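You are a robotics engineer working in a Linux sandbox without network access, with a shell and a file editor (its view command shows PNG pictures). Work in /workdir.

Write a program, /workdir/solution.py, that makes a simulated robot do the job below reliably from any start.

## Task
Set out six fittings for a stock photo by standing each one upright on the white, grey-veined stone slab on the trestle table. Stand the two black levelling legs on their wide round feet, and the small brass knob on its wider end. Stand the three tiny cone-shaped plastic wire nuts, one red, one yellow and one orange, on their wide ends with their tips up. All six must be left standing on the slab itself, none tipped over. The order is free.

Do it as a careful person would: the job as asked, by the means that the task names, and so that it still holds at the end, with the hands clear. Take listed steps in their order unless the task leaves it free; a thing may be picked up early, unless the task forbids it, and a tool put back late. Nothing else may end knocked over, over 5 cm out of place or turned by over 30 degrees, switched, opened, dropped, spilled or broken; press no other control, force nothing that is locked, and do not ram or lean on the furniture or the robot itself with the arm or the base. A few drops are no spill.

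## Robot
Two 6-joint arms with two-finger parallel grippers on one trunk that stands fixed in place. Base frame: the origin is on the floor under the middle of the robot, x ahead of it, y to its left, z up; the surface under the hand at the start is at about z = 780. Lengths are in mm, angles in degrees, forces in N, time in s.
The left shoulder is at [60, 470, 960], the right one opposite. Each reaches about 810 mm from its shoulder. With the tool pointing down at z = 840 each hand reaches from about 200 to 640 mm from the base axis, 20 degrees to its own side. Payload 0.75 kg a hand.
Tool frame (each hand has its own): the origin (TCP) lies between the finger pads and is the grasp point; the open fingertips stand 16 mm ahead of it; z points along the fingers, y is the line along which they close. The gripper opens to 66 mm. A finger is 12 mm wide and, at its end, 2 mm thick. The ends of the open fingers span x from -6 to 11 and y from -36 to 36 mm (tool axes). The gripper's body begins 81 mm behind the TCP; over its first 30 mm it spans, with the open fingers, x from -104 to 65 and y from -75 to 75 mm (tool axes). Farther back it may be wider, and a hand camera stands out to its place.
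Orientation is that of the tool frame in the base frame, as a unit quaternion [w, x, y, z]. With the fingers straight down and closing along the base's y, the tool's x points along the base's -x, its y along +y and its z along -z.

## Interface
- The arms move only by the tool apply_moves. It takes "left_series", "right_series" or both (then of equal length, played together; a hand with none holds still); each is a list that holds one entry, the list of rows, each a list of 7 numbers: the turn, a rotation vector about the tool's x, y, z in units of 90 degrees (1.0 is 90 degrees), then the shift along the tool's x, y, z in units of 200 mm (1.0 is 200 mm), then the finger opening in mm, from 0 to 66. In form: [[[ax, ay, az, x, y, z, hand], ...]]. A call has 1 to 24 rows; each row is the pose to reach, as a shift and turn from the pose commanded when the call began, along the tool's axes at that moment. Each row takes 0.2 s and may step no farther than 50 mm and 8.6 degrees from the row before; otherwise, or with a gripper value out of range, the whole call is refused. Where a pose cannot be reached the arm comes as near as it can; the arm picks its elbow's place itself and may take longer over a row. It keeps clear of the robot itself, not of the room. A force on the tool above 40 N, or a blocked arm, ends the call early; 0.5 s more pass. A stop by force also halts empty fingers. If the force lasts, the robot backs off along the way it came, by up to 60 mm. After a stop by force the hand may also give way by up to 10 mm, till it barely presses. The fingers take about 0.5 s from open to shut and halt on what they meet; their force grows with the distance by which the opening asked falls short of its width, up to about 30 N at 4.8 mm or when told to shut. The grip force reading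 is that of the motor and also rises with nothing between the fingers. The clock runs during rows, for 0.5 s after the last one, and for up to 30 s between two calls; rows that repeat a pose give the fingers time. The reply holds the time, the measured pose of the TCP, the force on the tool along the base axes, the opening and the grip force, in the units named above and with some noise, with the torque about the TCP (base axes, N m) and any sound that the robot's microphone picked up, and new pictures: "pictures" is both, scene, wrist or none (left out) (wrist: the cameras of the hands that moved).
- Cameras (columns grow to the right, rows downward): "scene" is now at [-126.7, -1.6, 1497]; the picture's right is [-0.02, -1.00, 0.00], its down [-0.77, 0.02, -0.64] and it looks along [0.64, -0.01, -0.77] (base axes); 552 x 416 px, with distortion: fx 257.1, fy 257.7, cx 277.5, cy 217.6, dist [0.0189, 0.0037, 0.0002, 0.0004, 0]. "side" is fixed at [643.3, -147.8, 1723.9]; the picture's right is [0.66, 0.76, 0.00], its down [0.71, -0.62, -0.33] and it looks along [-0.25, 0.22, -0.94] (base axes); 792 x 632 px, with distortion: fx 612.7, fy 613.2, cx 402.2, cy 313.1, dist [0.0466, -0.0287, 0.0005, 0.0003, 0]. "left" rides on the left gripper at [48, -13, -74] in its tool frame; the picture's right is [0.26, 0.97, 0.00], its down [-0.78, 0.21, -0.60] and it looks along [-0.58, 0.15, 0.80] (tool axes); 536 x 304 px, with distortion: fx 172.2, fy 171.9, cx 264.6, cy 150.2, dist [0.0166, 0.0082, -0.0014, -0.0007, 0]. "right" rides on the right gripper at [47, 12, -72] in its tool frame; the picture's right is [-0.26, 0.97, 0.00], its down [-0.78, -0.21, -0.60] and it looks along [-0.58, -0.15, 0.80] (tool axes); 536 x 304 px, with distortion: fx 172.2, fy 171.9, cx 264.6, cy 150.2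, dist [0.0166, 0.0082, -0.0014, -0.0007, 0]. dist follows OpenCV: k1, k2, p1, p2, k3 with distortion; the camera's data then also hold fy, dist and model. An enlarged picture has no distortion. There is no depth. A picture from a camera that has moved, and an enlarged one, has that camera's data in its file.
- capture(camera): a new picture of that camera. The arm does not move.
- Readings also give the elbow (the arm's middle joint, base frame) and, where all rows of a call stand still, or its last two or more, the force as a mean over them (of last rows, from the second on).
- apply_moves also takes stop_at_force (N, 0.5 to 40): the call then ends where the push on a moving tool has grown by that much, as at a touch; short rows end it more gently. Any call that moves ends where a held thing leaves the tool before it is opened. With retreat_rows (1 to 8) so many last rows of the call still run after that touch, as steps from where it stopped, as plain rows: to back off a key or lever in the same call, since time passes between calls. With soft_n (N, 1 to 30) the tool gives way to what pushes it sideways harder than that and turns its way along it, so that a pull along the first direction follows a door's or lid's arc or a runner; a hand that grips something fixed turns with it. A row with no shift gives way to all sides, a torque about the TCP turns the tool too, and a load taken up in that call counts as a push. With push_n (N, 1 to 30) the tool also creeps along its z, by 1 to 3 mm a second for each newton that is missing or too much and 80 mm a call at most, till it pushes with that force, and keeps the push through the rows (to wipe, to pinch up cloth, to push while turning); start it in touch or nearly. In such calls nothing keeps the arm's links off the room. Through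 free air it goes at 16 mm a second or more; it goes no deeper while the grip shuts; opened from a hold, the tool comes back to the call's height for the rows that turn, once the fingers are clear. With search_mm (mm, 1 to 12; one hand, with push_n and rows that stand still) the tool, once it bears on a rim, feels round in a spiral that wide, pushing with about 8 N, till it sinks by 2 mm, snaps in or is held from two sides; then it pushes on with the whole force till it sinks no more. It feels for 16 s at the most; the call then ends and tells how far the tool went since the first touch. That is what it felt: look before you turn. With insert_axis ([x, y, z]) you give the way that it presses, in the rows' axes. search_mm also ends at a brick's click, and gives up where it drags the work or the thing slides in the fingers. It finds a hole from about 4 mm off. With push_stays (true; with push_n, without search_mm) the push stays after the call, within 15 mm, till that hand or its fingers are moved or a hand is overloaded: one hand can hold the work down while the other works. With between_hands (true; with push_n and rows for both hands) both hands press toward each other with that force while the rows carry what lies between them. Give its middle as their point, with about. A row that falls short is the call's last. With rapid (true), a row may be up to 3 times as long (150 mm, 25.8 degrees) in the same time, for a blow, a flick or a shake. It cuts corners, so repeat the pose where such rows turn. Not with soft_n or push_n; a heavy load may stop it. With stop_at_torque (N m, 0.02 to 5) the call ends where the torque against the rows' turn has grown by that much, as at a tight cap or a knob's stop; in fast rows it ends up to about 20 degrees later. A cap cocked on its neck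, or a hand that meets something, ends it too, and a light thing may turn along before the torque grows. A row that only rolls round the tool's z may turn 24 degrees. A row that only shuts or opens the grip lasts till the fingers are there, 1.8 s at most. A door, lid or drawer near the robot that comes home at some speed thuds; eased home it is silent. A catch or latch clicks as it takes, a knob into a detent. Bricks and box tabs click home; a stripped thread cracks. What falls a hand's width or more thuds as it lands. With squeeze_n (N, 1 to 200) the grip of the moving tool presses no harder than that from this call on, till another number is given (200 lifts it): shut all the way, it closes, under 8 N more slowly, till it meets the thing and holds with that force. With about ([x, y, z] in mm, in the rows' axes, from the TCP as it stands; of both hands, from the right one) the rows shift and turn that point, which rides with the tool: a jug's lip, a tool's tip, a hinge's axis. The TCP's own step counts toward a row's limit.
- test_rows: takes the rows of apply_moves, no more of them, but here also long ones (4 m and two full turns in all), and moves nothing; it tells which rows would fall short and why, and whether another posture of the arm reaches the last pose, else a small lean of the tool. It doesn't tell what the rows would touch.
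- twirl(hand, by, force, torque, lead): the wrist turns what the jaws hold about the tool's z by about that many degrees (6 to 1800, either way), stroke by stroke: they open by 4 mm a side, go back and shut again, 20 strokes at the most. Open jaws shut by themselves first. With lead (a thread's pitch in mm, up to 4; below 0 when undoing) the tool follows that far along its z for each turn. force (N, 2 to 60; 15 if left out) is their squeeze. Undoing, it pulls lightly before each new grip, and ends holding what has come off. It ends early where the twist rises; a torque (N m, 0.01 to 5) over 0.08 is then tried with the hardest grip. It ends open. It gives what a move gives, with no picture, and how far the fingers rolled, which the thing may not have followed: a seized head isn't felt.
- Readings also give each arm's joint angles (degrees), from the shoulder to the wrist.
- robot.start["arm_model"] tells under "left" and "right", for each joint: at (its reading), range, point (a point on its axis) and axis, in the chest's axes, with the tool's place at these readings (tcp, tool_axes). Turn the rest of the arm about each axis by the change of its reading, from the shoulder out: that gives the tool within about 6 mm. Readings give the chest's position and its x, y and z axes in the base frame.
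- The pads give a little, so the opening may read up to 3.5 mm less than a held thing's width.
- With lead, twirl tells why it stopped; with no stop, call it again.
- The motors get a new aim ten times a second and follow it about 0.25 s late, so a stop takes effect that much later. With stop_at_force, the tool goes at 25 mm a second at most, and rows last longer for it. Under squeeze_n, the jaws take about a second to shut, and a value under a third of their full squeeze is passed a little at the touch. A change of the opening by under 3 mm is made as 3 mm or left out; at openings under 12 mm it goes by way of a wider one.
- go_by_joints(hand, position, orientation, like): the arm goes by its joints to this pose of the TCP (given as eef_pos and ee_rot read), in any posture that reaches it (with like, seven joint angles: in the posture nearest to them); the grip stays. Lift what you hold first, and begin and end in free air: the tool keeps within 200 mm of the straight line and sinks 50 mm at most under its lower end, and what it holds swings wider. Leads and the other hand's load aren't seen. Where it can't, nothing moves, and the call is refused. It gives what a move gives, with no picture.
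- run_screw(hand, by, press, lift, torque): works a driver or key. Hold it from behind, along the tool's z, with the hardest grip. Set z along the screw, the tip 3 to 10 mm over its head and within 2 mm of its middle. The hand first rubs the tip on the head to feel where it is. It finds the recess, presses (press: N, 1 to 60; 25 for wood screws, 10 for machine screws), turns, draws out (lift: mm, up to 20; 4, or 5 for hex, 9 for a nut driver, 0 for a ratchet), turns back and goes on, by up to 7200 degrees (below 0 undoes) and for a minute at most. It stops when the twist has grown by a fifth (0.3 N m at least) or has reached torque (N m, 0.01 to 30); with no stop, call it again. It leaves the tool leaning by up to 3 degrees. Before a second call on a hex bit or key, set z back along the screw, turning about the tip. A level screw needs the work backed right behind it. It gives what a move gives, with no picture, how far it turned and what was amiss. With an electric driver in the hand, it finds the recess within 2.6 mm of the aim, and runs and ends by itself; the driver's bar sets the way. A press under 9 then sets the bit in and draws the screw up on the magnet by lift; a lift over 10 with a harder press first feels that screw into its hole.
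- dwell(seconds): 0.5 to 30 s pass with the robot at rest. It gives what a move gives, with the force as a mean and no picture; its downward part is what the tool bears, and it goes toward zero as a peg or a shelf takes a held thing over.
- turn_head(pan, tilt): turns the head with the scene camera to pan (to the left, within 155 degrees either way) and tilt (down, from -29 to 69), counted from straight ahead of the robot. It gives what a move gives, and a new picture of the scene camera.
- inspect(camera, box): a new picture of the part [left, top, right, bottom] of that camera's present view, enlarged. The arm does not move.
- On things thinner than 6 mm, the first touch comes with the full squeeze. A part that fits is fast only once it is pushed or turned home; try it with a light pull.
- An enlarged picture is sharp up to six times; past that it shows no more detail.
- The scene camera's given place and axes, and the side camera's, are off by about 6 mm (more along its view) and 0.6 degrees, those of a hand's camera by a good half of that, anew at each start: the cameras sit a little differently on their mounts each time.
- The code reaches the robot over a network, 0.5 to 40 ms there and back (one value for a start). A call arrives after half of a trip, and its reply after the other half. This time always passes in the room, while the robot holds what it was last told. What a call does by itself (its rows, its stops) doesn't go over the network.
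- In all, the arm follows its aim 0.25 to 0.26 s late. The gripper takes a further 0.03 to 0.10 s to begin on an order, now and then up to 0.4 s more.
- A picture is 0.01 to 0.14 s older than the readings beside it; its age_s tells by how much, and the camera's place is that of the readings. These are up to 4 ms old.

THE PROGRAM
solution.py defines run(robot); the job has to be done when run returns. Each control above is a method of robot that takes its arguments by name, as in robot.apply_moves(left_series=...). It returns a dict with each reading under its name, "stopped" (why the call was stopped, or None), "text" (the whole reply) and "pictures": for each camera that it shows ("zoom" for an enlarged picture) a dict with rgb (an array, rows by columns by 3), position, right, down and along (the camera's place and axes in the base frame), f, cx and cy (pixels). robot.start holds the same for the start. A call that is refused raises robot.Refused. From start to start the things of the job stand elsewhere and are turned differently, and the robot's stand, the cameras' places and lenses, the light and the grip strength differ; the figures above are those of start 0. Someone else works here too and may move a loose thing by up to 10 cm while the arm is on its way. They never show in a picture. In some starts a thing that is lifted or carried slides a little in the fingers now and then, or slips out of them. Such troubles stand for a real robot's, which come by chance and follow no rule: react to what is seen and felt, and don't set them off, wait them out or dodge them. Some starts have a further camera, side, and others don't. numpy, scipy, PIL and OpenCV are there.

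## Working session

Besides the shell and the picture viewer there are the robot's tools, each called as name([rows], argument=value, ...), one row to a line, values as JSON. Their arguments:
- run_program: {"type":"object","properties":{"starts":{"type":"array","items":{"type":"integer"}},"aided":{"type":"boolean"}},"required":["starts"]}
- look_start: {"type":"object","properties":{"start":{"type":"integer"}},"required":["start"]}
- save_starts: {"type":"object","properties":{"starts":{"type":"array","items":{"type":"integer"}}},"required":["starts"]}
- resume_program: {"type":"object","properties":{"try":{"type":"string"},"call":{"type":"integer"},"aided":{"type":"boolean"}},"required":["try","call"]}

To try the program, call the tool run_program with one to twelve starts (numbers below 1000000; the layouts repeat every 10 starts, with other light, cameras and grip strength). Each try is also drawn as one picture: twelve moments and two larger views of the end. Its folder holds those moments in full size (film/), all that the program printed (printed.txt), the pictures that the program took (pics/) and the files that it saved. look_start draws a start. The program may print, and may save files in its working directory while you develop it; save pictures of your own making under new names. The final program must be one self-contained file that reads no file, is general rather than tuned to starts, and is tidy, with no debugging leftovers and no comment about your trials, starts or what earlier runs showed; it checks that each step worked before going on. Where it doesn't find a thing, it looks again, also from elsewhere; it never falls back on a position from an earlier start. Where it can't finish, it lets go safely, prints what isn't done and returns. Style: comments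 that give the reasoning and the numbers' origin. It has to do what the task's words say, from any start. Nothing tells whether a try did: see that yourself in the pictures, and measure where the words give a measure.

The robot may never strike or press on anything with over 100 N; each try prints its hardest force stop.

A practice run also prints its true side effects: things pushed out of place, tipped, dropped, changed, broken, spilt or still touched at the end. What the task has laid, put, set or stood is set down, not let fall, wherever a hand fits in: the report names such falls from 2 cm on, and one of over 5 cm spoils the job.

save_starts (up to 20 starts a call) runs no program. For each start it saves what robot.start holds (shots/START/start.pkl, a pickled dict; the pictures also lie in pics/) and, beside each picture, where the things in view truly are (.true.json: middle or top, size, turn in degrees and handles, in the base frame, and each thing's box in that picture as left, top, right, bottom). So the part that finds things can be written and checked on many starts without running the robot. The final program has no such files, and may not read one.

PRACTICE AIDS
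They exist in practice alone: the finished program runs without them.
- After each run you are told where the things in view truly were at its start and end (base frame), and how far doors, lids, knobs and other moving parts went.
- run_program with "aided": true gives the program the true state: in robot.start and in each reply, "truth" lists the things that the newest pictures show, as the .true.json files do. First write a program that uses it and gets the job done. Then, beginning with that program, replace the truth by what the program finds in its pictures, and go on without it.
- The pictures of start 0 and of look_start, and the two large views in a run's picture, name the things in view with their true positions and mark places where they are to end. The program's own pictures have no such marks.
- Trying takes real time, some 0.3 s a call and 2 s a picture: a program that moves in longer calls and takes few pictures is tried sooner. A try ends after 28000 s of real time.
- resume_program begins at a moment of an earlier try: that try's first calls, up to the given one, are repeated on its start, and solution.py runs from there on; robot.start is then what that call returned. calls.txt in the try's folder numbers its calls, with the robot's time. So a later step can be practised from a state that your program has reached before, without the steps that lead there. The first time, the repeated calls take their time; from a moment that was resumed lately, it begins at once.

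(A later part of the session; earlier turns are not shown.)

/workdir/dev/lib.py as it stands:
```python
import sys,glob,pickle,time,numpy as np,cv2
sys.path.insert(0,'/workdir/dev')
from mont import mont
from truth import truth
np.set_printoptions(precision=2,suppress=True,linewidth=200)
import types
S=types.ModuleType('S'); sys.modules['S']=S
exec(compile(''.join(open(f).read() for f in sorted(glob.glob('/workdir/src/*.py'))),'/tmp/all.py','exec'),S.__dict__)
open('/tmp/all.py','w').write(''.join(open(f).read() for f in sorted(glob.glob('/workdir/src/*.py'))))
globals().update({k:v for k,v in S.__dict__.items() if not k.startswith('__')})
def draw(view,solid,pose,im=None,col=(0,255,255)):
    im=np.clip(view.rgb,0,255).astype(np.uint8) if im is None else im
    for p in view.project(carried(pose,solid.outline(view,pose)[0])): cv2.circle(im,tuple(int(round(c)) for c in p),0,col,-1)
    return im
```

```bash
cd /workdir && wc -l src/*.py && cat src/c_find.py
```

```text
   79 src/a_geom.py
  180 src/b_view.py
  349 src/c_find.py
  249 src/d_arm.py
  333 src/e_plan.py
  356 src/f_job.py
 1546 total


# ---------------------------------------------------------------- the things and how they look

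# Points 15 mm apart on the part of the table that the arms can work on.
WORK_AREA = np.mgrid[250:850:15, -600:650:15, TABLE_Z:TABLE_Z + 1].reshape(3, -1).T
SLAB_HALF, SLAB_Z = np.array([180.0, 100.0]), TABLE_Z + 20    # its frame: top face's middle, x along it
SLAB = Solid([np.r_[box((-180, 180), (-100, 100), (-20, -2)), box((-178, 178), (-98, 98), (0,))]])


@dataclass(frozen=True, eq=False)
class Kind:
    """A fitting's shape, measured in hand camera pictures. Its frame: wide end's middle, z up."""
    solid: Solid
    height: float
    radius: float        # of the widest part
    rests: tuple         # its ways of resting: the axis's angle from upright, its middle's height, its roll
    balls: np.ndarray    # (x, y, z, radius) of balls that enclose it, for keeping clear
    grip_height: float   # the point on its axis that goes between the fingertips
    grip_width: float    # its width there
    squeeze: float
    least_score: float   # of a true sighting; look-alikes among the tools on the table stay below it


# A cone pops out of a hard grip or one high on its taper, so a nut is held lightly and as low as the fingers fit.
NUT_BODY = turned_parts([(0, 7.6), (8.5, 7.1), (23.8, 3.8)])
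NUT = Kind(
    Solid(NUT_BODY + [box((-10.8, 10.8), (-0.9, 0.9), (2.6, 13.5))]),
    height=24, radius=11, rests=((0, 12, 0), (102, 6.3, 0), (99, 5.3, 90)),
    balls=np.array([(0, 0, 7, 11.5), (0, 0, 18, 7)]),
    grip_height=7.3, grip_width=14.5, squeeze=9, least_score=0.62)
KNOB = Kind(
    Solid(turned_parts([(0, 11.9), (2.5, 14.7), (7.2, 15.5), (15.1, 5.8), (23.4, 5.8), (27.3, 8.9)])),
    height=28, radius=15.5, rests=((0, 14, 0), (113, 14, 0), (90, 15, 0), (180, 14, 0)),
    balls=np.array([(0, 0, 6, 16), (0, 0, 22, 10.5)]),
    grip_height=22, grip_width=17.8, squeeze=15, least_score=0.58)
LEG = Kind(
    Solid(turned_parts([(0, 29.6), (8, 29.6), (12.1, 10.5), (37, 13.6), (89.4, 13.6)])),
    height=90, radius=30, rests=((0, 45, 0), (101, 22, 0), (27, 53, 0)),    # the last with its foot propped on the slab
    balls=np.array([(0, 0, z, 15.5) for z in (20, 40, 60, 78)]
                   + [(*(22 * turn(2, a)[:2, 0]), 4, 10) for a in range(0, 360, 40)]),
    grip_height=50, grip_width=27, squeeze=15, least_score=0.62)
# name: kind, how many, and the range of its tint (see Colours; red has about 1, orange 0.45, brass 0.1, yellow 0)
WANTED = {
    "levelling leg": (LEG, 2, None),
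    "brass knob": (KNOB, 1, (-9.0, 0.3)),
    "red wire nut": (NUT, 1, (0.75, 9.0)),
    "orange wire nut": (NUT, 1, (0.27, 0.68)),
    "yellow wire nut": (NUT, 1, (-9.0, 0.17)),
}


@dataclass(eq=False)
class Thing:
    name: str
    pose: np.ndarray
    score: float = 0.0
    close: bool = False    # seen by a hand camera, and not found to have changed since
    surveyed: np.ndarray = None    # its middle in the latest survey, if that showed it

    @property
    def kind(self):
        return WANTED[self.name][0]

    @property
    def tilt(self):
        return np.degrees(np.arccos(np.clip(self.pose[2, 2], -1, 1)))

    @property
    def upright(self):
        return self.tilt < 15

    @property
    def upside_down(self):
        return self.tilt > 150

    @property
    def bottom(self):
        return carried(self.pose, self.kind.solid.points)[:, 2].min()

    @property
    def ground(self):
        return SLAB_Z if self.bottom > (TABLE_Z + SLAB_Z) / 2 - 2 else TABLE_Z

    @property
    def middle(self):
        return self.pose[:3, 3] + self.pose[:3, 2] * self.kind.height / 2

    @property
    def grip_point(self):
        # Only the knob can rest upside down, and then the fingers meet its wide rim first.
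        return self.pose[:3, 3] + self.pose[:3, 2] * (4 if self.upside_down else self.kind.grip_height)

    def settled(self):
        """As it comes to rest when let go on level ground: none of the fittings tips over before 30 degrees."""
        if self.tilt > 30:
            return self
        return replace(self, pose=pose_of(np.r_[self.pose[:2, 3], self.bottom], turn(2, heading_of(self.pose[:3, 0]))))

    def is_like(self, other):
        return self.name == other.name and self.upright == other.upright

    def confirmed_by(self, other):
        """A hand camera's sighting, moved to the place of the head's if the two agree."""
        if not self.is_like(other):
            return replace(self, surveyed=None)
        return replace(self, pose=shifted(self.pose, other.middle - self.middle), surveyed=other.middle)


def inside_by(slab, points):
    """How far points lie inside the slab's edges, seen from above (below 0: outside)."""
    beyond = abs((points - slab[:3, 3]) @ slab[:3, :2]) - SLAB_HALF
    return -np.linalg.norm(np.maximum(beyond, 0), axis=-1) - np.minimum(beyond.max(-1), 0)


def ramp(values, low, high):
    return np.clip((values - low) / (high - low), 0, 1)


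def grown(mask, pixels):
    size = 2 * int(np.ceil(pixels)) + 1
    return cv2.dilate(mask.astype(np.uint8), cv2.getStructuringElement(cv2.MORPH_ELLIPSE, (size, size))) > 0


def unclipped(rgb):
    """An overexposed camera cuts off the red of warm colours first. The wood's red is 1.27 times its green."""
    red, green, blue = np.moveaxis(rgb, -1, 0)
    lost = np.maximum(1.27 * green - red, 0) * ramp(red, 244, 252) * ramp(green / (blue + 1), 1.15, 1.3)
    return np.stack([red + lost, green, blue], -1)


def wood_colour(view, points):
    """The table's colour in this camera, from points that mostly lie on its bare top."""
    pixels = unclipped(np.stack([view.sample(view.rgb[..., channel], points) for channel in range(3)], -1)) + 1
    redness, warmth = np.log(pixels[:, 0] / pixels[:, 1]), np.log(pixels[:, 0] / pixels[:, 2])
    woody = (pixels[:, 0] > 60) & (redness > 0.05) & (redness < 0.45) & (warmth > 0.35) & (warmth < 1.15)
    if woody.sum() < 30:
        raise Setback("the table does not show")
    return np.median(pixels[woody], axis=0)


class Colours:
    """Maps from 0 to 1 of what a view shows. All colours count from the wood's, so the light drops out.

    In warmth, log(red / blue), the stone lies about 0.5 below the wood. The small fittings lie 0.5 or
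    more above it, in warmth or in redness, log(red / green). The legs have under a third of its brightness.
    """

    def __init__(self, view, wood):
        rgb = cv2.GaussianBlur(unclipped(view.rgb), (0, 0), 0.7)
        red, green, blue = np.moveaxis((rgb + 6) / (wood + 6), -1, 0).astype(np.float32)
        self.warmth, redness = np.log(red / blue), np.log(red / green)
        self.glare = ramp(rgb[..., 0], 240, 252)
        brightness = rgb.max(-1) / max(np.percentile(rgb[::3, ::3, 0], 80), 0.9 * wood[0])
        self.dark = ramp(brightness, 0.5, 0.34)
        # A deep shadow may be as dark as a leg's lit top, but it keeps the wood's warmth.
        self.black = self.dark * np.maximum(ramp(brightness, 0.28, 0.2), ramp(self.warmth, -0.15, -0.3))
        self.stone = ramp(self.warmth, -0.12, -0.3) * (1 - self.dark)
        self.wood = ramp(abs(self.warmth), 0.25, 0.15) * (1 - self.dark)
        # The stone's pallor gets into what stands on it, by its light and by blur, so less counts there.
        # The ground's own warmth is its mean over a square of 40 mm, the things and the fingers left out.
        size = int(np.clip(40 * view.scale(view.on_level(view.size / 2, TABLE_Z)), 15, 400))
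        bare = (ramp(np.maximum(self.warmth, redness), 0.2, 0.1) * (1 - self.dark) * ~view.hidden).astype(np.float32)
        total, weight = (cv2.blur(image, (size, size)) for image in (bare * np.clip(self.warmth, -0.6, 0), bare))
        pallor = -0.6 * total / (weight + 0.01)
        self.vivid = ramp(np.maximum(self.warmth, redness) + pallor, 0.2, 0.4)
        self.tint = redness / np.maximum(self.warmth + pallor, 0.2)
        # For edges, sums of the channels serve best: blur does not shift their steepest point.
        self.vivid_edges = rgb[..., 0] * wood[2] / wood[0] - rgb[..., 2]

    def of(self, name):
        """Where the picture has this thing's colour."""
        if WANTED[name][0] is LEG:
            return self.black
        low, high = WANTED[name][2]
        return self.vivid * ramp(self.tint, low - 0.1, low) * ramp(self.tint, high + 0.1, high)


# ---------------------------------------------------------------- finding the slab and the fittings

def search_slab(view, colours):
    """The slab's rough pose: the best stone rectangle in a map seen from above.

    The floor may be as grey as the stone, so there has to be wood all round it. What stands on the
    slab or beside it counts half as stone and half as wood.
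    """
    cell, count, middle = 5, 280, np.array([600.0, 0, SLAB_Z])
    grid = np.moveaxis(np.mgrid[:count, :count, :1], 0, -1)[:, :, 0] * cell - np.array([1, 1, 0]) * cell * count / 2
    top, inner, outer = (tuple(int(n) | 1 for n in 2 * (SLAB_HALF[::-1] + rim) / cell) for rim in (0, 10, 40))
    covered = 0.5 * np.maximum(colours.dark, colours.vivid)
    stone, wood = np.maximum(colours.stone, covered), np.maximum(colours.wood, covered)
    best = (0, None)
    for heading in range(0, 180, 3):
        points = middle + grid @ turn(2, heading).T
        within, around = (cv2.boxFilter(view.sample(wood, points), -1, size, normalize=False) for size in (inner, outer))
        score = cv2.boxFilter(view.sample(stone, points), -1, top) * (around - within) / (np.prod(outer) - np.prod(inner))
        peak = np.unravel_index(score.argmax(), score.shape)
        if score[peak] > best[0]:
            best = (score[peak], pose_of(points[peak], turn(2, heading)))
    return best[1]


def fit_slab(view, colours, guess, spread):
    """The slab's pose from its edges against the wood, and the share of them that showed."""
    covered = grown(np.maximum(colours.dark, colours.vivid) > 0.5, 3)
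    view = View(view.rgb, view.pose, view.focal, view.centre, view.hidden | covered)
    return fit_outline(view, ramp(colours.warmth, 0.05, -0.35), SLAB, guess, guess[:3, 3], spread, [32, 24, 16, 10, 6, 4, 3])


# What is unsure, as in fit_outline, about the pose of a thing on level ground and of one propped on the slab's edge.
RESTING_SPREAD, PROPPED_SPREAD = [8, 8, 5, 1, 1, 20], [8, 8, 5, 15, 15, 20]


def resting_poses(kind, rest):
    """The poses in which a thing rests in this way on the ground at the origin, its middle right over that."""
    tilt, height, roll = rest
    # Stood on an end, only a nut looks different as it turns, and its wings come round again after half a turn.
    headings = np.arange(0, 360 if tilt % 180 else 180 if kind is NUT else 1, 20)
    return pose_of(height * UP, turn(2, headings) @ turn(1, tilt) @ turn(2, roll)) @ pose_of(-kind.height / 2 * UP)


def template(view, kind, pose):
    """Weights that sum to 1 over a thing's shape and to -2 over a rim from 1 to 4 mm round it."""
    shape = kind.solid.mask(view, pose)
    scale = view.scale(pose[:3, 3])
    rim = grown(shape, 4 * scale) & ~grown(shape, 0.7 * scale) & ~view.hidden
    inside = shape & ~view.hidden
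    return (inside / max(inside.sum(), 0.4 * shape.sum(), 1) - 2 * rim / max(rim.sum(), 1)).astype(np.float32)


def refine(view, wood, thing, spread):
    """The thing fitted to its outline, scored by how well its colour fills that and ends there."""
    kind, scale = thing.kind, view.scale(thing.middle)
    view, _ = view.part(view.project(thing.middle), scale * (kind.height * 0.75 + 14))
    colours = Colours(view, wood)
    reaches = [max(2.0, scale * reach) for reach in (3, 2, 1.2, 0.8)]
    image = -view.rgb[..., 0] if kind is LEG else colours.vivid_edges
    pose, _ = fit_outline(view, image, kind.solid, thing.pose, thing.grip_point, spread, reaches)
    weights, patch = template(view, kind, pose), colours.of(thing.name)
    if kind is not LEG:
        patch = np.maximum(patch, 0.4 * colours.glare * (weights > 0))    # a highlight speaks neither for it nor against it
    return replace(thing, pose=pose, score=float((weights * patch).sum()))


def in_fingers(view, wood, thing, pinch):
    """A held thing fitted anew. pinch is the frame between the fingertips, which close along its y."""
    def fitted(pose, times):
        seen = replace(thing, pose=pose)
        for _ in range(times):
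            seen = refine(view, wood, seen, [4, 4, 4, 8, 8, 25])
        return seen

    seen = fitted(thing.pose, 2)
    # Only a leg is long enough to slide along its axis, or swing, beyond the fit's reach and still be held.
    if thing.kind is not LEG or seen.score > 0.85:
        return seen
    # The jaws keep it square to themselves, which leaves the height at which they hold it and its swing to be found.
    x, _, z = thing.pose[:3, 2] @ pinch[:3, :3]
    swings = pinch @ pose_of(rotation=turn(1, np.degrees(np.arctan2(x, z)) + np.arange(-40, 41, 10)))
    guesses = [swing @ pose_of(-held) for swing in swings for held in box((-9, 0, 9), (0,), range(42, 91, 6))]
    black = Colours(view, wood).black
    guesses.sort(key=lambda pose: -(template(view, LEG, pose) * black).sum())
    moved = max((fitted(pose, 3) for pose in guesses[:4]), key=lambda other: other.score)
    return moved if moved.score > seen.score + 0.1 else seen


def with_wings(view, wood, thing):
    """An upright nut turned to where its wings' edges show; wings that point at the camera leave no mark on the outline."""
    if thing.kind is not NUT or not thing.upright:
        return thing
    scale, body = view.scale(thing.middle), Solid(NUT_BODY).mask(view, thing.pose)
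    image = np.log(cv2.GaussianBlur(view.rgb, (0, 0), max(0.8, 0.2 * scale)) + 12)
    steepness = np.linalg.norm(np.gradient(image, axis=(0, 1)), axis=(0, 3))
    # Edges count by how they stand out from the body's grain, and the body's own outline does not count.
    edges = np.minimum(steepness / (np.median(steepness[body]) + 1e-6), 3) - 1
    edges[view.hidden | grown(body, 0.5 * scale) & grown(~body, 0.5 * scale)] = 0
    near = np.r_[box((10.6,), (-0.9, 0.9), np.arange(3.5, 13.5)), box(np.arange(6.5, 10.6), (-0.9, 0.9), (13.5,))]
    toward = heading_of((view.pose - thing.pose)[:3, 3] @ thing.pose[:3, :3])
    poses = thing.pose @ pose_of(rotation=turn(2, toward + np.arange(-90, 90, 3)))
    scores = view.sample(edges, carried(poses, near)) + view.sample(edges * ~body, carried(poses, near * [-1, 1, 1]))
    return refine(view, wood, replace(thing, pose=poses[scores.sum(1).argmax()]), [4, 4, 3, 1, 1, 10])


def match(view, patch, name, pixel, ground, rest):
    """Slide the thing's shapes over the colour map round a pixel, and give the best match."""
    kind, best = WANTED[name][0], Thing(name, np.eye(4), -1.0)
    middle = view.on_level(pixel, ground + rest[1])
    half = view.scale(middle) * (kind.height * 0.75 + 8)
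    small, window = view.part(pixel, half)
    wide, wide_window = view.part(pixel, 1.8 * half)
    for resting in resting_poses(kind, rest):
        pose = shifted(resting, np.r_[middle[:2], ground])
        scores = cv2.matchTemplate(patch[wide_window], template(small, kind, pose), cv2.TM_CCORR)
        _, score, _, corner = cv2.minMaxLoc(scores)
        if score > best.score:
            moved = view.on_level(pixel + corner + small.centre - wide.centre, middle[2])
            best = Thing(name, shifted(pose, moved - middle), score)
    return best


def candidates(view, wood, colours, name, slab, near, radius):
    """Everything in the view that could be this thing, resting within radius of the point near."""
    kind, patch, found = WANTED[name][0], colours.of(name).astype(np.float32), []
    # The fattest spots of the colour map are tried in turn; each is then rubbed out.
    fatness = cv2.distanceTransform((cv2.GaussianBlur(patch, (0, 0), 1) > 0.5).astype(np.uint8), cv2.DIST_L2, 3)
    rows, columns = np.nonzero((fatness >= cv2.dilate(fatness, np.ones((5, 5)))) & (fatness > 1.5))
    pixels = np.c_[columns, rows][np.argsort(-fatness[rows, columns])].astype(float)
    tried = []
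    for pixel in pixels:
        spot = view.on_level(pixel, TABLE_Z + 12)
        fat = fatness[int(pixel[1]), int(pixel[0])] / view.scale(spot)
        if (np.linalg.norm((spot - near)[:2]) > radius or not 0.25 < fat / kind.radius < 1.6
                or any(np.linalg.norm(spot - other) < 0.9 * kind.radius for other in tried)):
            continue
        tried.append(spot)
        for rest in kind.rests:
            # The spot lies within the thing's length of its middle, and the slab's height moves it by 30 mm at most.
            thing = match(view, patch, name, pixel, SLAB_Z, rest) if inside_by(slab, spot) > -kind.height - 30 else None
            if thing is None or inside_by(slab, thing.middle) < 0:
                thing = match(view, patch, name, pixel, TABLE_Z, rest)
            if thing.score < 0.2:
                continue
            propped = 0 < rest[0] < 90
            if not propped:
                thing = refine(view, wood, thing, RESTING_SPREAD)
                found.append(thing)
            if (propped or thing.score < 0.85) and abs(inside_by(slab, thing.middle)) < 0.7 * kind.height:
                for _ in range(4):
                    thing = refine(view, wood, thing, PROPPED_SPREAD)
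                found.append(replace(thing, score=thing.score - 0.08))    # the freer fit has to be clearly better
    return found


def sight(view, wood, slab, near, radius, expected=None):
    """The things that a view shows. Where two would take the same place, the better fit counts."""
    def rank(thing):
        # Seen from above at a slant, a thing lying with its top pointing away has nearly the outline
        # of an upright one; so the less likely of the two has to fit clearly better.
        return -thing.score - 0.06 * (thing.is_like(expected) if expected else thing.upright)

    colours, things = Colours(view, wood), []
    for thing in sorted((thing for name in WANTED for thing in candidates(view, wood, colours, name, slab, near, radius)), key=rank):
        # Something of a like colour right behind a thing lowers its score, so less is asked of an expected one.
        if (thing.score > thing.kind.least_score - (0.2 if expected and thing.name == expected.name else 0)
                and sum(other.name == thing.name for other in things) < WANTED[thing.name][1]
                and all(np.linalg.norm(view.project(other.middle) - view.project(thing.middle))
                        > view.scale(thing.middle) * min(other.kind.radius, thing.kind.radius) for other in things)):
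            things.append(thing)
    return things
```

```bash
cd /workdir && cat dev/t_slide.py && cat dev/build.sh && cat dev/brief.sh && ls runs | tail -20
```

```text
"""re-run the in-hand check of legs on logged pictures, against the truth where there is one"""
from lib import *
def one(f):
    hold=None; out=[]
    for e in pickle.load(open(f,'rb')):
        if e['k']!='look' or not e['fits']: continue
        tag,name,pose,score=e['fits'][-1]; inv=np.linalg.inv(e['pose'])
        if 'leg' not in name: continue
        if tag=='follow': hold=inv@pose
        if tag!='hold' or hold is None: continue
        v=View(*e['view']); t0=time.time()
        t=in_fingers(v,e['wood'],Thing(name,e['pose']@hold),e['pose']@pose_of(PINCH)); hold=inv@t.pose; o=Thing(name,pose)
        T=[q for q in e['truth'] or [] if 'leg' in q['name'] and 'size' in q]
        if T: q=min(T,key=lambda q:np.linalg.norm(q['centre']-t.middle)); dz,dt=t.middle[2]-q['centre'][2],t.tilt-q['tilt']
        else: dz,dt=t.middle[2]-o.middle[2],t.tilt-o.tilt
        out.append((f.split('/')[-2],e['n'],bool(T),score,t.score,dz,dt,t.tilt,time.time()-t0,draw(v,t.kind.solid,t.pose)))
    return out
from multiprocessing import Pool
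with Pool(2) as P: R=sum(P.map(one,sorted(sum((glob.glob(f'/workdir/runs/{a}*/log.pkl') for a in sys.argv[1:]),[]))),[])
ims=[]
for r in R:
    if abs(r[5])>4 or abs(r[6])>7:
        print('%s %d truth %s old %.2f new %.2f dz %.0f dtilt %.0f tilt %.0f %.1fs'%r[:9]); cv2.putText(r[9],'%s %d'%(r[0][-3:],r[1]),(24,20),0,0.6,(255,0,0),2); ims.append(r[9])
print(len(R),np.percentile([r[4] for r in R],[0,1,5,10,50]).round(2),'time',np.mean([r[8] for r in R]))
if ims: mont(ims[:16],4,400,'/tmp/m.png')
# sh dev/build.sh [drop|prelude "options"]
cd /workdir; cat src/*.py dev/hooks.py > solution.py
if [ "$1" = prelude ]; then cat dev/prelude.py >> solution.py; echo "_PRE.update($2)" >> solution.py; fi
if [ "$1" = drop ]; then cat dev/drop.py >> solution.py; echo "_DROP.update($2)" >> solution.py; fi
python3 -c "import solution"
# sh dev/brief.sh RUN : one line per run with its setbacks
for d in runs/$1*; do echo "== ${d#runs/} $(tail -1 $d/log.txt | cut -c1-120)"; grep -E "PRINT|SOUND|LOOKED" $d/log.txt | head -n -1 | cut -c1-140 | head -${2:-8}; done
022_start122
023_start125
024_start102
024_start122
024_start125
024_start129
025_start100
025_start103
025_start106
025_start109
026_start101
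026_start103
026_start109
027_start103
027_start107
027_start108
028_start100
028_start103
028_start104
028_start107
```

```bash
cd /workdir && cat src/a_geom.py src/b_view.py src/d_arm.py
```

```text
"""Stand two levelling legs, a brass knob and three wire nuts upright on the stone slab."""
from dataclasses import dataclass, replace

import cv2
import numpy as np
from scipy.ndimage import map_coordinates
from scipy.optimize import least_squares
from scipy.spatial.distance import cdist
from scipy.spatial.transform import Rotation

TABLE_Z = 780.0
UP = np.array([0.0, 0.0, 1.0])


class Setback(Exception):
    """A step did not go as planned, so the table has to be surveyed anew."""


# ---------------------------------------------------------------- poses

def pose_of(position=(0, 0, 0), rotation=np.eye(3)):
    """4 x 4 matrices; like the other helpers here it also takes whole arrays of poses."""
    position, rotation = np.asarray(position, float), np.asarray(rotation, float)
    pose = np.zeros(np.broadcast_shapes(position.shape[:-1], rotation.shape[:-2]) + (4, 4))
    pose[..., :3, :3], pose[..., :3, 3], pose[..., 3, 3] = rotation, position, 1
    return pose


def turn(axis, degrees):
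    """Rotation matrices about coordinate axis 0, 1 or 2."""
    angle = np.radians(degrees)
    i, j = (axis + 1) % 3, (axis + 2) % 3
    matrix = np.zeros(np.shape(angle) + (3, 3))
    matrix[..., axis, axis] = 1
    matrix[..., i, i] = matrix[..., j, j] = np.cos(angle)
    matrix[..., j, i] = np.sin(angle)
    matrix[..., i, j] = -np.sin(angle)
    return matrix


def pointing(heading, lean):
    """Tool axes with the jaws level and the fingers leaning from straight down toward a heading."""
    return turn(2, heading) @ turn(1, 180 - np.asarray(lean))


def heading_of(vector):
    return np.degrees(np.arctan2(vector[..., 1], vector[..., 0]))


def wrapped(degrees, period=360):
    return (degrees + period / 2) % period - period / 2


def carried(pose, points):
    """Points given in a pose's frame, in the outer frame."""
    return points @ np.swapaxes(pose[..., :3, :3], -1, -2) + pose[..., None, :3, 3]


def shifted(pose, shift):
    return pose_of(pose[..., :3, 3] + shift, pose[..., :3, :3])


def nudged(pose, change, pivot):
    """A pose turned about a point by the rotation vector change[3:] (degrees) and shifted by change[:3]."""
    spin = Rotation.from_rotvec(np.radians(change[3:])).as_matrix()
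    return pose_of(pivot + change[:3] - spin @ pivot, spin) @ pose


def blend(start, end, shares):
    """The poses at these shares of the straight way from start to end."""
    spin, shares = Rotation.from_matrix(end[:3, :3] @ start[:3, :3].T).as_rotvec(), np.asarray(shares)[:, None]
    return pose_of(start[:3, 3] + shares * (end - start)[:3, 3], Rotation.from_rotvec(shares * spin).as_matrix() @ start[:3, :3])


def between(start, end, step, step_degrees):
    """Evenly spaced poses on the straight way from start (left out) to end."""
    angle = np.degrees(Rotation.from_matrix(end[:3, :3] @ start[:3, :3].T).magnitude())
    count = int(np.ceil(max(1, np.linalg.norm((end - start)[:3, 3]) / step, angle / step_degrees)))
    return blend(start, end, np.arange(1, count + 1) / count)


# ---------------------------------------------------------------- pictures

class View:
    """A picture without distortion, with its camera's pose (x right, y down, z along the view)."""

    def __init__(self, rgb, pose, focal, centre, hidden=None):
        self.rgb, self.pose, self.focal = rgb.astype(np.float32), pose, focal
        self.centre = np.asarray(centre, float)
        self.size = np.array(rgb.shape[1::-1])
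        self.hidden = np.zeros(rgb.shape[:2], bool) if hidden is None else hidden    # behind the fingers

    def scale(self, point):
        """Pixels a millimetre at this point."""
        return self.focal / max((point - self.pose[:3, 3]) @ self.pose[:3, 2], 1.0)

    def part(self, pixel, half):
        """The square round a pixel as a view of its own, and the slices that cut it out."""
        low = np.clip(pixel - half, 0, self.size - 2).astype(int)
        high = np.clip(pixel + half, low + 2, self.size).astype(int)
        window = np.s_[low[1]:high[1], low[0]:high[0]]
        return View(self.rgb[window], self.pose, self.focal, self.centre - low, self.hidden[window]), window

    def project(self, points):
        local = (points - self.pose[:3, 3]) @ self.pose[:3, :3]
        return self.centre + self.focal * local[..., :2] / np.maximum(local[..., 2:], 1.0)

    def on_level(self, pixels, z):
        """Where the rays through these pixels meet the height z."""
        flat = (np.asarray(pixels, float) - self.centre) / self.focal
        rays = np.concatenate([flat, np.ones_like(flat[..., :1])], -1) @ self.pose[:3, :3].T
        return self.pose[:3, 3] + rays * (z - self.pose[2, 3]) / np.minimum(rays[..., 2:], -1e-3)

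    def sample(self, image, points, outside=0.0):
        """The image's values where these points show."""
        pixels = self.project(points)
        return map_coordinates(image, [pixels[..., 1], pixels[..., 0]], order=1, cval=outside)


def camera_pose(picture):
    axes = Rotation.from_matrix(np.column_stack([picture[key] for key in ("right", "down", "along")]))
    return pose_of(picture["position"], axes.as_matrix())


class Camera:
    """Takes enlarged pictures, which come without distortion, and corrects the pose given with them."""

    def __init__(self, robot, name):
        self.robot, self.name = robot, name
        first = robot.start["pictures"][name]
        self.size = np.array(first["rgb"].shape[1::-1])
        self.focal, self.centre = first["f"], np.array([first["cx"], first["cy"]])
        self.mount = np.eye(4)      # true pose in the frame of the given pose

    def zoom(self, direction, factor):
        """A picture enlarged round a direction (in the camera's axes), or as near it as fits."""
        half = np.round(self.size / (2 * np.clip(factor, 1, 6)))
        pixel = self.centre + self.focal * direction[:2] / max(direction[2], 1e-3)
        pixel = np.clip(np.round(pixel), half, self.size - half)
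        box = [int(value) for value in np.r_[pixel - half, pixel + half]]
        picture = self.robot.inspect(camera=self.name, box=box)["pictures"]["zoom"]
        return View(picture["rgb"], camera_pose(picture) @ self.mount, picture["f"], (picture["cx"], picture["cy"]))

    def mosaic(self, pose, points, focal):
        """One sharp picture of all these points, pieced together from enlarged ones."""
        local = carried(np.linalg.inv(pose), points)
        slopes = local[:, :2] / np.maximum(local[:, 2:], 1.0)
        low = np.maximum(slopes.min(0), (3 - self.centre) / self.focal)
        high = np.minimum(slopes.max(0), (self.size - 3 - self.centre) / self.focal)
        rgb = np.zeros((*((high - low) * focal).astype(int)[::-1], 3), np.float32)
        # The pieces overlap by a tenth, which takes up the lens's distortion.
        counts = np.ceil((high - low) * focal / (0.9 * self.size)).astype(int)
        for cell in np.ndindex(*counts):
            middle = low + (high - low) * (np.array(cell) + 0.5) / counts
            piece = self.zoom(np.r_[middle, 1], focal / self.focal)
            (left, top), (right, bottom) = [np.array(rgb.shape[1::-1]) * (np.array(cell) + k) // counts for k in (0, 1)]
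            scale = piece.focal / focal
            corner = piece.centre + piece.focal * low + scale * np.array([left, top])
            rgb[top:bottom, left:right] = cv2.warpAffine(
                piece.rgb, np.c_[scale * np.eye(2), corner], (int(right - left), int(bottom - top)),
                flags=cv2.INTER_LINEAR | cv2.WARP_INVERSE_MAP, borderMode=cv2.BORDER_REPLICATE)
        return View(rgb, piece.pose, focal, -low * focal)


# ---------------------------------------------------------------- fitting a known shape to its outline

class Solid:
    """A shape made of convex parts, each given by its corner points."""

    def __init__(self, parts):
        self.points = np.concatenate(parts).astype(float)
        self.parts = np.split(np.arange(len(self.points)), np.cumsum([len(part) for part in parts])[:-1])

    def hulls(self, pixels):
        return [part[cv2.convexHull(pixels[part].astype(np.float32), returnPoints=False)[:, 0]] for part in self.parts]

    def outline(self, view, pose):
        """Points of the solid that lie on its outline in a view, with their outward normals there."""
        pixels = view.project(carried(pose, self.points))
        rims = []
        for hull in self.hulls(pixels):
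            sides = pixels[np.roll(hull, -1)] - pixels[hull]
            lengths = np.linalg.norm(sides, axis=1) + 1e-9
            rims.append((hull, lengths, sides[:, ::-1] * [1, -1] / lengths[:, None]))
        step = np.clip(sum(rim[1].sum() for rim in rims) / 360, 1, 4)
        points, normals = [], []
        for hull, lengths, outward in rims:
            ends = np.cumsum(lengths)
            along = np.linspace(0, ends[-1], int(np.clip(ends[-1] / step, 4, 2000)), endpoint=False)
            side = np.searchsorted(ends, along, side="right")
            rest = ((ends[side] - along) / lengths[side])[:, None]
            local = self.points[hull[side]] * rest + self.points[np.roll(hull, -1)[side]] * (1 - rest)
            beside = view.project(carried(pose, local)) + 0.8 * outward[side]
            shows = ((beside > 3) & (beside < view.size - 4)).all(1)
            for other, _, other_outward in rims:
                shows &= (beside @ other_outward.T - (pixels[other] * other_outward).sum(1)).max(1) > 0
            points.append(local[shows])
            normals.append(outward[side][shows])
        return np.concatenate(points), np.concatenate(normals)

    def mask(self, view, pose):
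        pixels = np.clip(view.project(carried(pose, self.points)), -1e4, 1e4)
        mask = np.zeros(view.size[::-1], np.uint8)
        for hull in self.hulls(pixels):
            cv2.fillConvexPoly(mask, np.round(pixels[hull] * 8).astype(np.int32), 1, shift=3)
        return mask > 0


def box(x, y, z):
    return np.array([(a, b, c) for a in x for b in y for c in z], float)


def turned_parts(profile):
    """The cones between the (height, radius) pairs of a turned part."""
    ring = turn(2, np.arange(0, 360, 15))[:, :, 0]
    rings = [ring * radius + UP * height for height, radius in profile]
    return [np.concatenate(pair) for pair in zip(rings, rings[1:])]


def nearest_edges(image, pixels, normals, reach):
    """Offset and steepness of the strongest fall of the image along each normal, near ones favoured."""
    offsets = np.arange(-reach - 1, reach + 1.01, 0.5)
    at = pixels[:, None] + offsets[:, None] * normals[:, None]
    values = map_coordinates(image, [at[..., 1], at[..., 0]], order=1, mode="nearest")
    falls, offsets = (values[:, :-4] - values[:, 4:]) / 2, offsets[2:-2]
    best = np.clip(np.argmax(falls * np.exp(-0.5 * (offsets / reach) ** 2), 1), 1, len(offsets) - 2)
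    before, peak, after = (falls[np.arange(len(best)), best + k] for k in (-1, 0, 1))
    vertex = 0.5 * (before - after) / np.minimum(before - 2 * peak + after, -1e-6)
    return offsets[best] + 0.5 * np.clip(vertex, -1, 1), peak


def fit_outline(view, image, solid, guess, pivot, spread, reaches):
    """The pose at which a solid's outline lies on the edge of a bright patch of the image.

    spread is the guess's uncertainty (three shifts in mm, three turns about pivot in degrees), reaches the
    shrinking search distances in pixels. Also gives the share of the outline that found its edge.
    """
    change, stiffness = np.zeros(6), np.asarray(spread, float) ** -2
    for reach in reaches:
        points, normals = solid.outline(view, nudged(guess, change, pivot))
        pixels = view.project(carried(nudged(guess, change, pivot), points))
        shows = ~view.hidden[tuple(np.round(pixels).astype(int).T[::-1])]
        points, normals, pixels = points[shows], normals[shows], pixels[shows]
        if len(points) < 12:
            return guess, 0.0
        offsets, falls = nearest_edges(cv2.GaussianBlur(image, (0, 0), max(0.8, reach / 6)), pixels, normals, reach)
        trust = np.clip(falls / max(np.percentile(falls, 60), 1e-6), 0, 1)

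        def misses(change):
            return ((view.project(carried(nudged(guess, change, pivot), points)) - pixels) * normals).sum(1) - offsets

        for _ in range(3):
            miss = misses(change)
            slope = np.array([misses(change + step) - miss for step in 1e-3 * np.eye(6)]).T / 1e-3
            # Neighbouring points share their errors, so ten of them count as one good to a pixel.
            weight = 0.1 * trust / (1 + (miss / (0.4 * reach)) ** 2) ** 2
            change -= np.linalg.solve(slope.T @ (slope * weight[:, None]) + np.diag(stiffness),
                                      slope.T @ (weight * miss) + stiffness * change)
    return nudged(guess, change, pivot), float(np.mean((abs(misses(change)) < reach / 2) & (trust > 0.25)))


# ---------------------------------------------------------------- the arms

# Links as robot.start["arm_model"] gives them: the upper arm (its elbow is set off by 11.2 degrees),
# the forearm up to the wrist's middle, and the hand from there to the TCP.
UPPER_ARM, ELBOW_OFFSET, FOREARM, HAND = 305.85, 11.227, 300.0, 199.7
# The joints' ranges, less room for the commands that lead them. The wrist is kept from straightening,
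# where small moves of the tool take large ones of the joints, and so is the elbow, where besides the
# joints' friction reads as a force on the tool large enough to stop the arm.
JOINT_LOW = np.array([-100, -80, 35, -120, 10, -165])
JOINT_HIGH = np.array([130, 66, 165, 120, 115, 165])
PARKED = np.array([-10.0, -15, 100, 0, 70, 0])    # raised, and out of the head camera's view of the table
# The readings are off by up to 15 mm and 7 degrees. A fixed offset in each joint (degrees) and a shift of
# the whole arm against the survey (mm) account for that to within 1 mm; these are their usual sizes.
OFFSET_SPREAD = np.array([1, 0.5, 0.7, 3, 2.5, 3, 8, 8, 3])
OPEN = 66.0
PINCH = np.array([3.3, 0, 13])    # the middle of the fingertips' faces, which meet a thing first


def fingers(opening, length=40):
    """The ends of the two fingers in the tool's frame: wedges, as measured in the hand cameras."""
    tip = np.array([(8.35, 0.06, 16), (8.35, 1.65, 16), (-1.32, -0.15, 15.4), (-1.32, 1.44, 15.4)])
    flare = np.array([(0.19, 0.11, -1), (0.19, 0.47, -1), (-0.38, 0.11, -1), (-0.38, 0.47, -1)])
    wedge = np.r_[tip, tip + length * flare] + [0, opening / 2, 0]
    return Solid([wedge, wedge * [1, -1, 1]])


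def lead(joints):
    """How far a command has to lead each joint (degrees): to bear gravity, and to overcome friction.

    Fitted to commanded and measured angles over the workspace; it is the same for both arms.
    """
    upper, fore, hand = np.sin(np.radians(np.cumsum(joints[[1, 2, 4]]) + [ELBOW_OFFSET, 0, 0]))
    gravity = [-0.03, -1.365 * upper - 0.396 * fore - 0.451 * hand, -0.673 * fore + 0.642 * hand, 0, -0.45 * hand, 0.1]
    return np.array(gravity), np.array([0.15, 0.585 + 0.908 * upper, 0.42, 0.22, 0.38, 0.25])


class Arm:
    """One arm with its hand camera. Poses are true ones, in the survey's frame, unless called readings."""

    def __init__(self, robot, side):
        self.robot, self.side = robot, side
        self.sign = -1 if side == "left" else 1
        self.shoulder = np.array([60.0, -470 * self.sign, 960])
        self.camera = Camera(robot, side)
        self.reply, self.opening = robot.start, OPEN
        self.command = self.reading    # what the next rows count from
        self.camera_in_tool = np.linalg.inv(self.reading) @ camera_pose(robot.start["pictures"][side])
        self.offsets, self.sightings = np.zeros(9), []
        self.finger_fit, self.wood = 0.0, None
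        self.aligned, self.failures = False, 0

    @property
    def reading(self):
        w, x, y, z = self.reply[self.side + "_ee_rot"]
        return pose_of(self.reply[self.side + "_eef_pos"], Rotation.from_quat([x, y, z, w]).as_matrix())

    @property
    def pose(self):
        return self.pose_at(self.joints, self.offsets)

    @property
    def joints(self):
        return self.joints_for(self.reading)

    @property
    def width(self):
        return self.reply[self.side + "_gripper_width"]

    @property
    def holding(self):
        """The fingers are told to shut, and something keeps them apart."""
        return self.opening == 0 and self.width > 3

    def reading_at(self, joints):
        waist, upper, elbow, roll, pitch, twist = np.moveaxis(joints, -1, 0)
        waist = turn(2, self.sign * waist)
        upper, fore = waist @ turn(1, upper + ELBOW_OFFSET), waist @ turn(1, upper + elbow)
        axes = fore @ turn(2, self.sign * roll) @ turn(1, pitch) @ turn(2, self.sign * twist)
        return pose_of(self.shoulder + UPPER_ARM * upper[..., 2] + FOREARM * fore[..., 2] + HAND * axes[..., 2], axes)

    def joints_for(self, reading):
        """Joint angles with the elbow up; beyond its reach the arm is stretched toward the reading."""
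        axes = reading[..., :3, :3]
        wrist = reading[..., :3, 3] - HAND * axes[..., 2] - self.shoulder
        span = np.linalg.norm(wrist, axis=-1)

        def angle(cosine):
            return np.degrees(np.arccos(np.clip(cosine, -1, 1)))

        waist, slope = heading_of(wrist), angle(wrist[..., 2] / span)
        upper = slope - angle((span ** 2 + UPPER_ARM ** 2 - FOREARM ** 2) / (2 * UPPER_ARM * span)) - ELBOW_OFFSET
        fore = slope + angle((span ** 2 + FOREARM ** 2 - UPPER_ARM ** 2) / (2 * FOREARM * span))
        rest = turn(1, -fore) @ turn(2, -waist) @ axes
        return np.stack([self.sign * waist, upper, fore - upper, self.sign * heading_of(rest[..., :, 2]),
                         angle(rest[..., 2, 2]), self.sign * heading_of(rest[..., 2, :] * [-1, 1, 1])], -1)

    def pose_at(self, joints, offsets):
        return shifted(self.reading_at(joints + offsets[:6]), offsets[6:])

    def joints_at(self, pose):
        return self.joints_for(shifted(pose, -self.offsets[6:])) - self.offsets[:6]

    def slack(self, pose):
        """Degrees left to the nearest joint bound; below 0 the pose is out of reach."""
        joints = self.joints_at(pose)
        return np.minimum(joints - JOINT_LOW, JOINT_HIGH - joints).min(-1)

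    def order(self, control, command, **arguments):
        """Call a control of the robot that ends at this commanded pose. Tells why it did not get there, if so."""
        try:
            self.reply, self.command = control(**arguments), command
        except self.robot.Refused as refusal:
            raise Setback(f"the {self.side} arm refuses a move: {refusal}") from refusal
        trouble = self.reply["stopped"] or ("out of reach" in self.reply["text"] and f"the {self.side} arm falls short")
        if trouble:    # the robot has dropped the command; this is the nearest guess at what it holds now
            self.command = self.reading_at(self.joints + lead(self.joints)[0])
        return trouble

    def swing(self, joints):
        """A move by the joints, for long ways high over the table."""
        gravity, friction = lead(joints)
        joints = joints + gravity + friction * np.clip(joints - self.joints, -1, 1)
        command = self.reading_at(joints)
        orientation = np.roll(Rotation.from_matrix(command[:3, :3]).as_quat(), 1)
        trouble = self.order(self.robot.go_by_joints, command, hand=self.side, position=command[:3, 3].tolist(),
                             orientation=orientation.tolist(), like=np.insert(joints, 2, 0).tolist())
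        if trouble:
            raise Setback(trouble)

    def send(self, commands, **options):
        steps = np.linalg.inv(self.command) @ commands
        spins = Rotation.from_matrix(steps[:, :3, :3]).as_rotvec() / (np.pi / 2)
        rows = np.c_[spins, steps[:, :3, 3] / 200, np.full(len(steps), self.opening)]
        trouble = self.order(self.robot.apply_moves, commands[-1], **{self.side + "_series": [rows.tolist()]}, **options)
        if trouble:
            self.swing(self.joints)    # rows count from the command, and only this call sets that outright
            raise Setback(trouble)

    def play(self, path):
        """Command these joint angles one after the other, a row for each (more if a row is too long)."""
        commands = [self.command]
        for joints in path:
            commands.extend(between(commands[-1], self.reading_at(joints), 48, 8.3))
        for first in range(1, len(commands), 24):
            self.send(np.array(commands[first:first + 24]))

    def glide(self, *goals, step=12, bend=False):
        """Follow straight lines through the goals, step mm a row, to within a millimetre or two.

        Each joint's command leads it by its friction; the last row takes that lead away again, so
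        that the arm rests without creeping. With bend, the way gives where a joint meets its bound.
        """
        poses = [self.pose]
        for goal in goals:
            poses.extend(between(poses[-1], goal, step, 4))
        path = self.joints_at(np.array(poses))
        low, high = np.minimum(JOINT_LOW - 8, path[0] - 1), np.maximum(JOINT_HIGH + 3, path[0] + 1)
        if not bend and ((path < low).any() or (path > high).any()):
            raise Setback(f"the {self.side} arm cannot follow that way")
        path, commands = np.clip(path, low, high), []
        for before, joints in zip(path, path[1:]):
            gravity, friction = lead(joints)
            commands.append(joints + gravity + friction * np.clip((joints - before) / 0.05, -1, 1))
        self.play(commands + [commands[-1], path[-1] + gravity])

    def touch_down(self, most):
        """Sink till something bears the hand up, most mm at the most, and tell whether that happened.

        The force readings drown a light touch in friction, but the joints are soft (0.46 N a mm): the
        shoulder alone is lowered, and when the tool has fallen 5 mm behind it presses with about 2 N.
        """
        joints, start = self.joints, self.pose[2, 3]
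        gravity, friction = lead(joints)
        lever = np.linalg.norm((self.pose[:3, 3] - self.shoulder)[:2])
        behind = 0.0
        for asked in np.arange(2, most + 8, 2):
            self.play([joints + gravity + np.eye(6)[1] * (friction[1] + np.degrees(asked / lever))])
            behind = asked - (start - self.pose[2, 3])
            if behind > 5:
                break
        self.play([self.joints + gravity])
        return behind > 5

    def set_fingers(self, opening, rows=2, **options):
        self.opening = float(opening)
        self.send(np.array([self.command] * rows), **options)

    def look(self, point, width):
        """A hand camera picture of a point, about width mm high at its distance."""
        local = carried(np.linalg.inv(self.pose @ self.camera_in_tool @ self.camera.mount), point[None])[0]
        view = self.camera.zoom(local, self.camera.size[1] * local[2] / (self.camera.focal * width))
        view.pose = self.pose @ np.linalg.inv(self.reading) @ view.pose
        # Beyond 70 mm the fingers are out of the picture; 1 mm is added round them for blur.
        view.hidden = grown(fingers(self.width, 70).mask(view, self.pose), view.scale(self.pose[:3, 3]))
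        return view

    def find_camera(self):
        """The camera sits up to 12 mm off its given place; the fingertips in its picture tell where."""
        view = self.look(carried(self.pose, 3 * UP[None])[0], 56)
        view.hidden[:] = False
        seen, share = fit_outline(view, -view.rgb[..., 0], fingers(self.width), self.pose, self.pose[:3, 3],
                                  [6, 6, 6, 0.01, 0.01, 0.01], [40, 30, 20, 12, 8, 5, 4])
        if share > self.finger_fit:
            self.finger_fit = share
            self.camera.mount = self.camera.mount @ pose_of((self.pose - seen)[:3, 3] @ view.pose[:3, :3])

    def learn(self, seen, surveyed, noise):
        """Fit the offsets anew, now that the hand camera has seen points whose places the survey gives."""
        for point, place in zip(carried(np.linalg.inv(self.pose), seen), surveyed):
            # A picture gives a point's direction to 0.3 degrees, but its distance only to 4 per cent.
            ray = point - self.camera_in_tool[:3, 3]
            across, along = 1 / (noise + np.linalg.norm(ray) * np.array([0.005, 0.04]))
            weight = across * np.eye(3) + (along - across) * np.outer(ray, ray) / (ray @ ray)
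            self.sightings.append((self.joints, point, place, weight))
        joints, points, places, weights = (np.array(column) for column in zip(*self.sightings))

        def misses(offsets):
            expected = carried(np.linalg.inv(self.pose_at(joints, offsets)), places[:, None])[:, 0]
            return np.r_[(weights @ (expected - points)[..., None]).ravel(), offsets / OFFSET_SPREAD]

        self.offsets = least_squares(misses, self.offsets, loss="soft_l1", f_scale=2).x

    def face(self, point, distance, aside):
        """Take the open hand 210 mm above a point and this far short of it, aside degrees off the straight way."""
        toward = turn(2, heading_of(point - self.shoulder) + aside)[:, 0]
        pose = pose_of(point + 210 * UP - distance * toward, pointing(heading_of(toward), 33))
        while self.joints_at(pose)[2] < 55:    # too far for the elbow
            pose = shifted(pose, -10 * turn(2, heading_of(pose[:3, 3] - self.shoulder))[:, 0])
        self.swing(np.clip(self.joints_at(pose), JOINT_LOW, JOINT_HIGH))
        if self.opening != OPEN:
            self.set_fingers(OPEN, rows=3)

    def align(self, slab, aside):
        """Forget how the readings are off, and learn it anew from a look at the slab."""
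        self.offsets, self.sightings = np.zeros(9), []
        self.face(slab[:3, 3], 260, aside)    # from there all of it shows beyond the fingertips
        self.find_camera()
        view = self.look(slab[:3, 3], 2000)
        self.wood = wood_colour(view, WORK_AREA[abs(inside_by(slab, WORK_AREA) + 70) < 40])
        seen, share = fit_slab(view, Colours(view, self.wood), slab, [20, 20, 20, 4, 4, 4])
        astray = np.linalg.norm((slab @ np.linalg.inv(seen) @ self.pose - self.pose)[:3, 3])
        if min(share, self.finger_fit) < 0.7 or astray > 60:
            raise Setback(f"the {self.side} hand camera does not find the slab and its own fingers")
        # A side of the slab that lies in shadow looks like wood, which puts the corners some mm off.
        corners = box(*np.outer(SLAB_HALF, [-1, 1]), (0,))
        self.learn(carried(seen, corners), carried(slab, corners), 3)
        self.aligned, self.failures = True, 0
```

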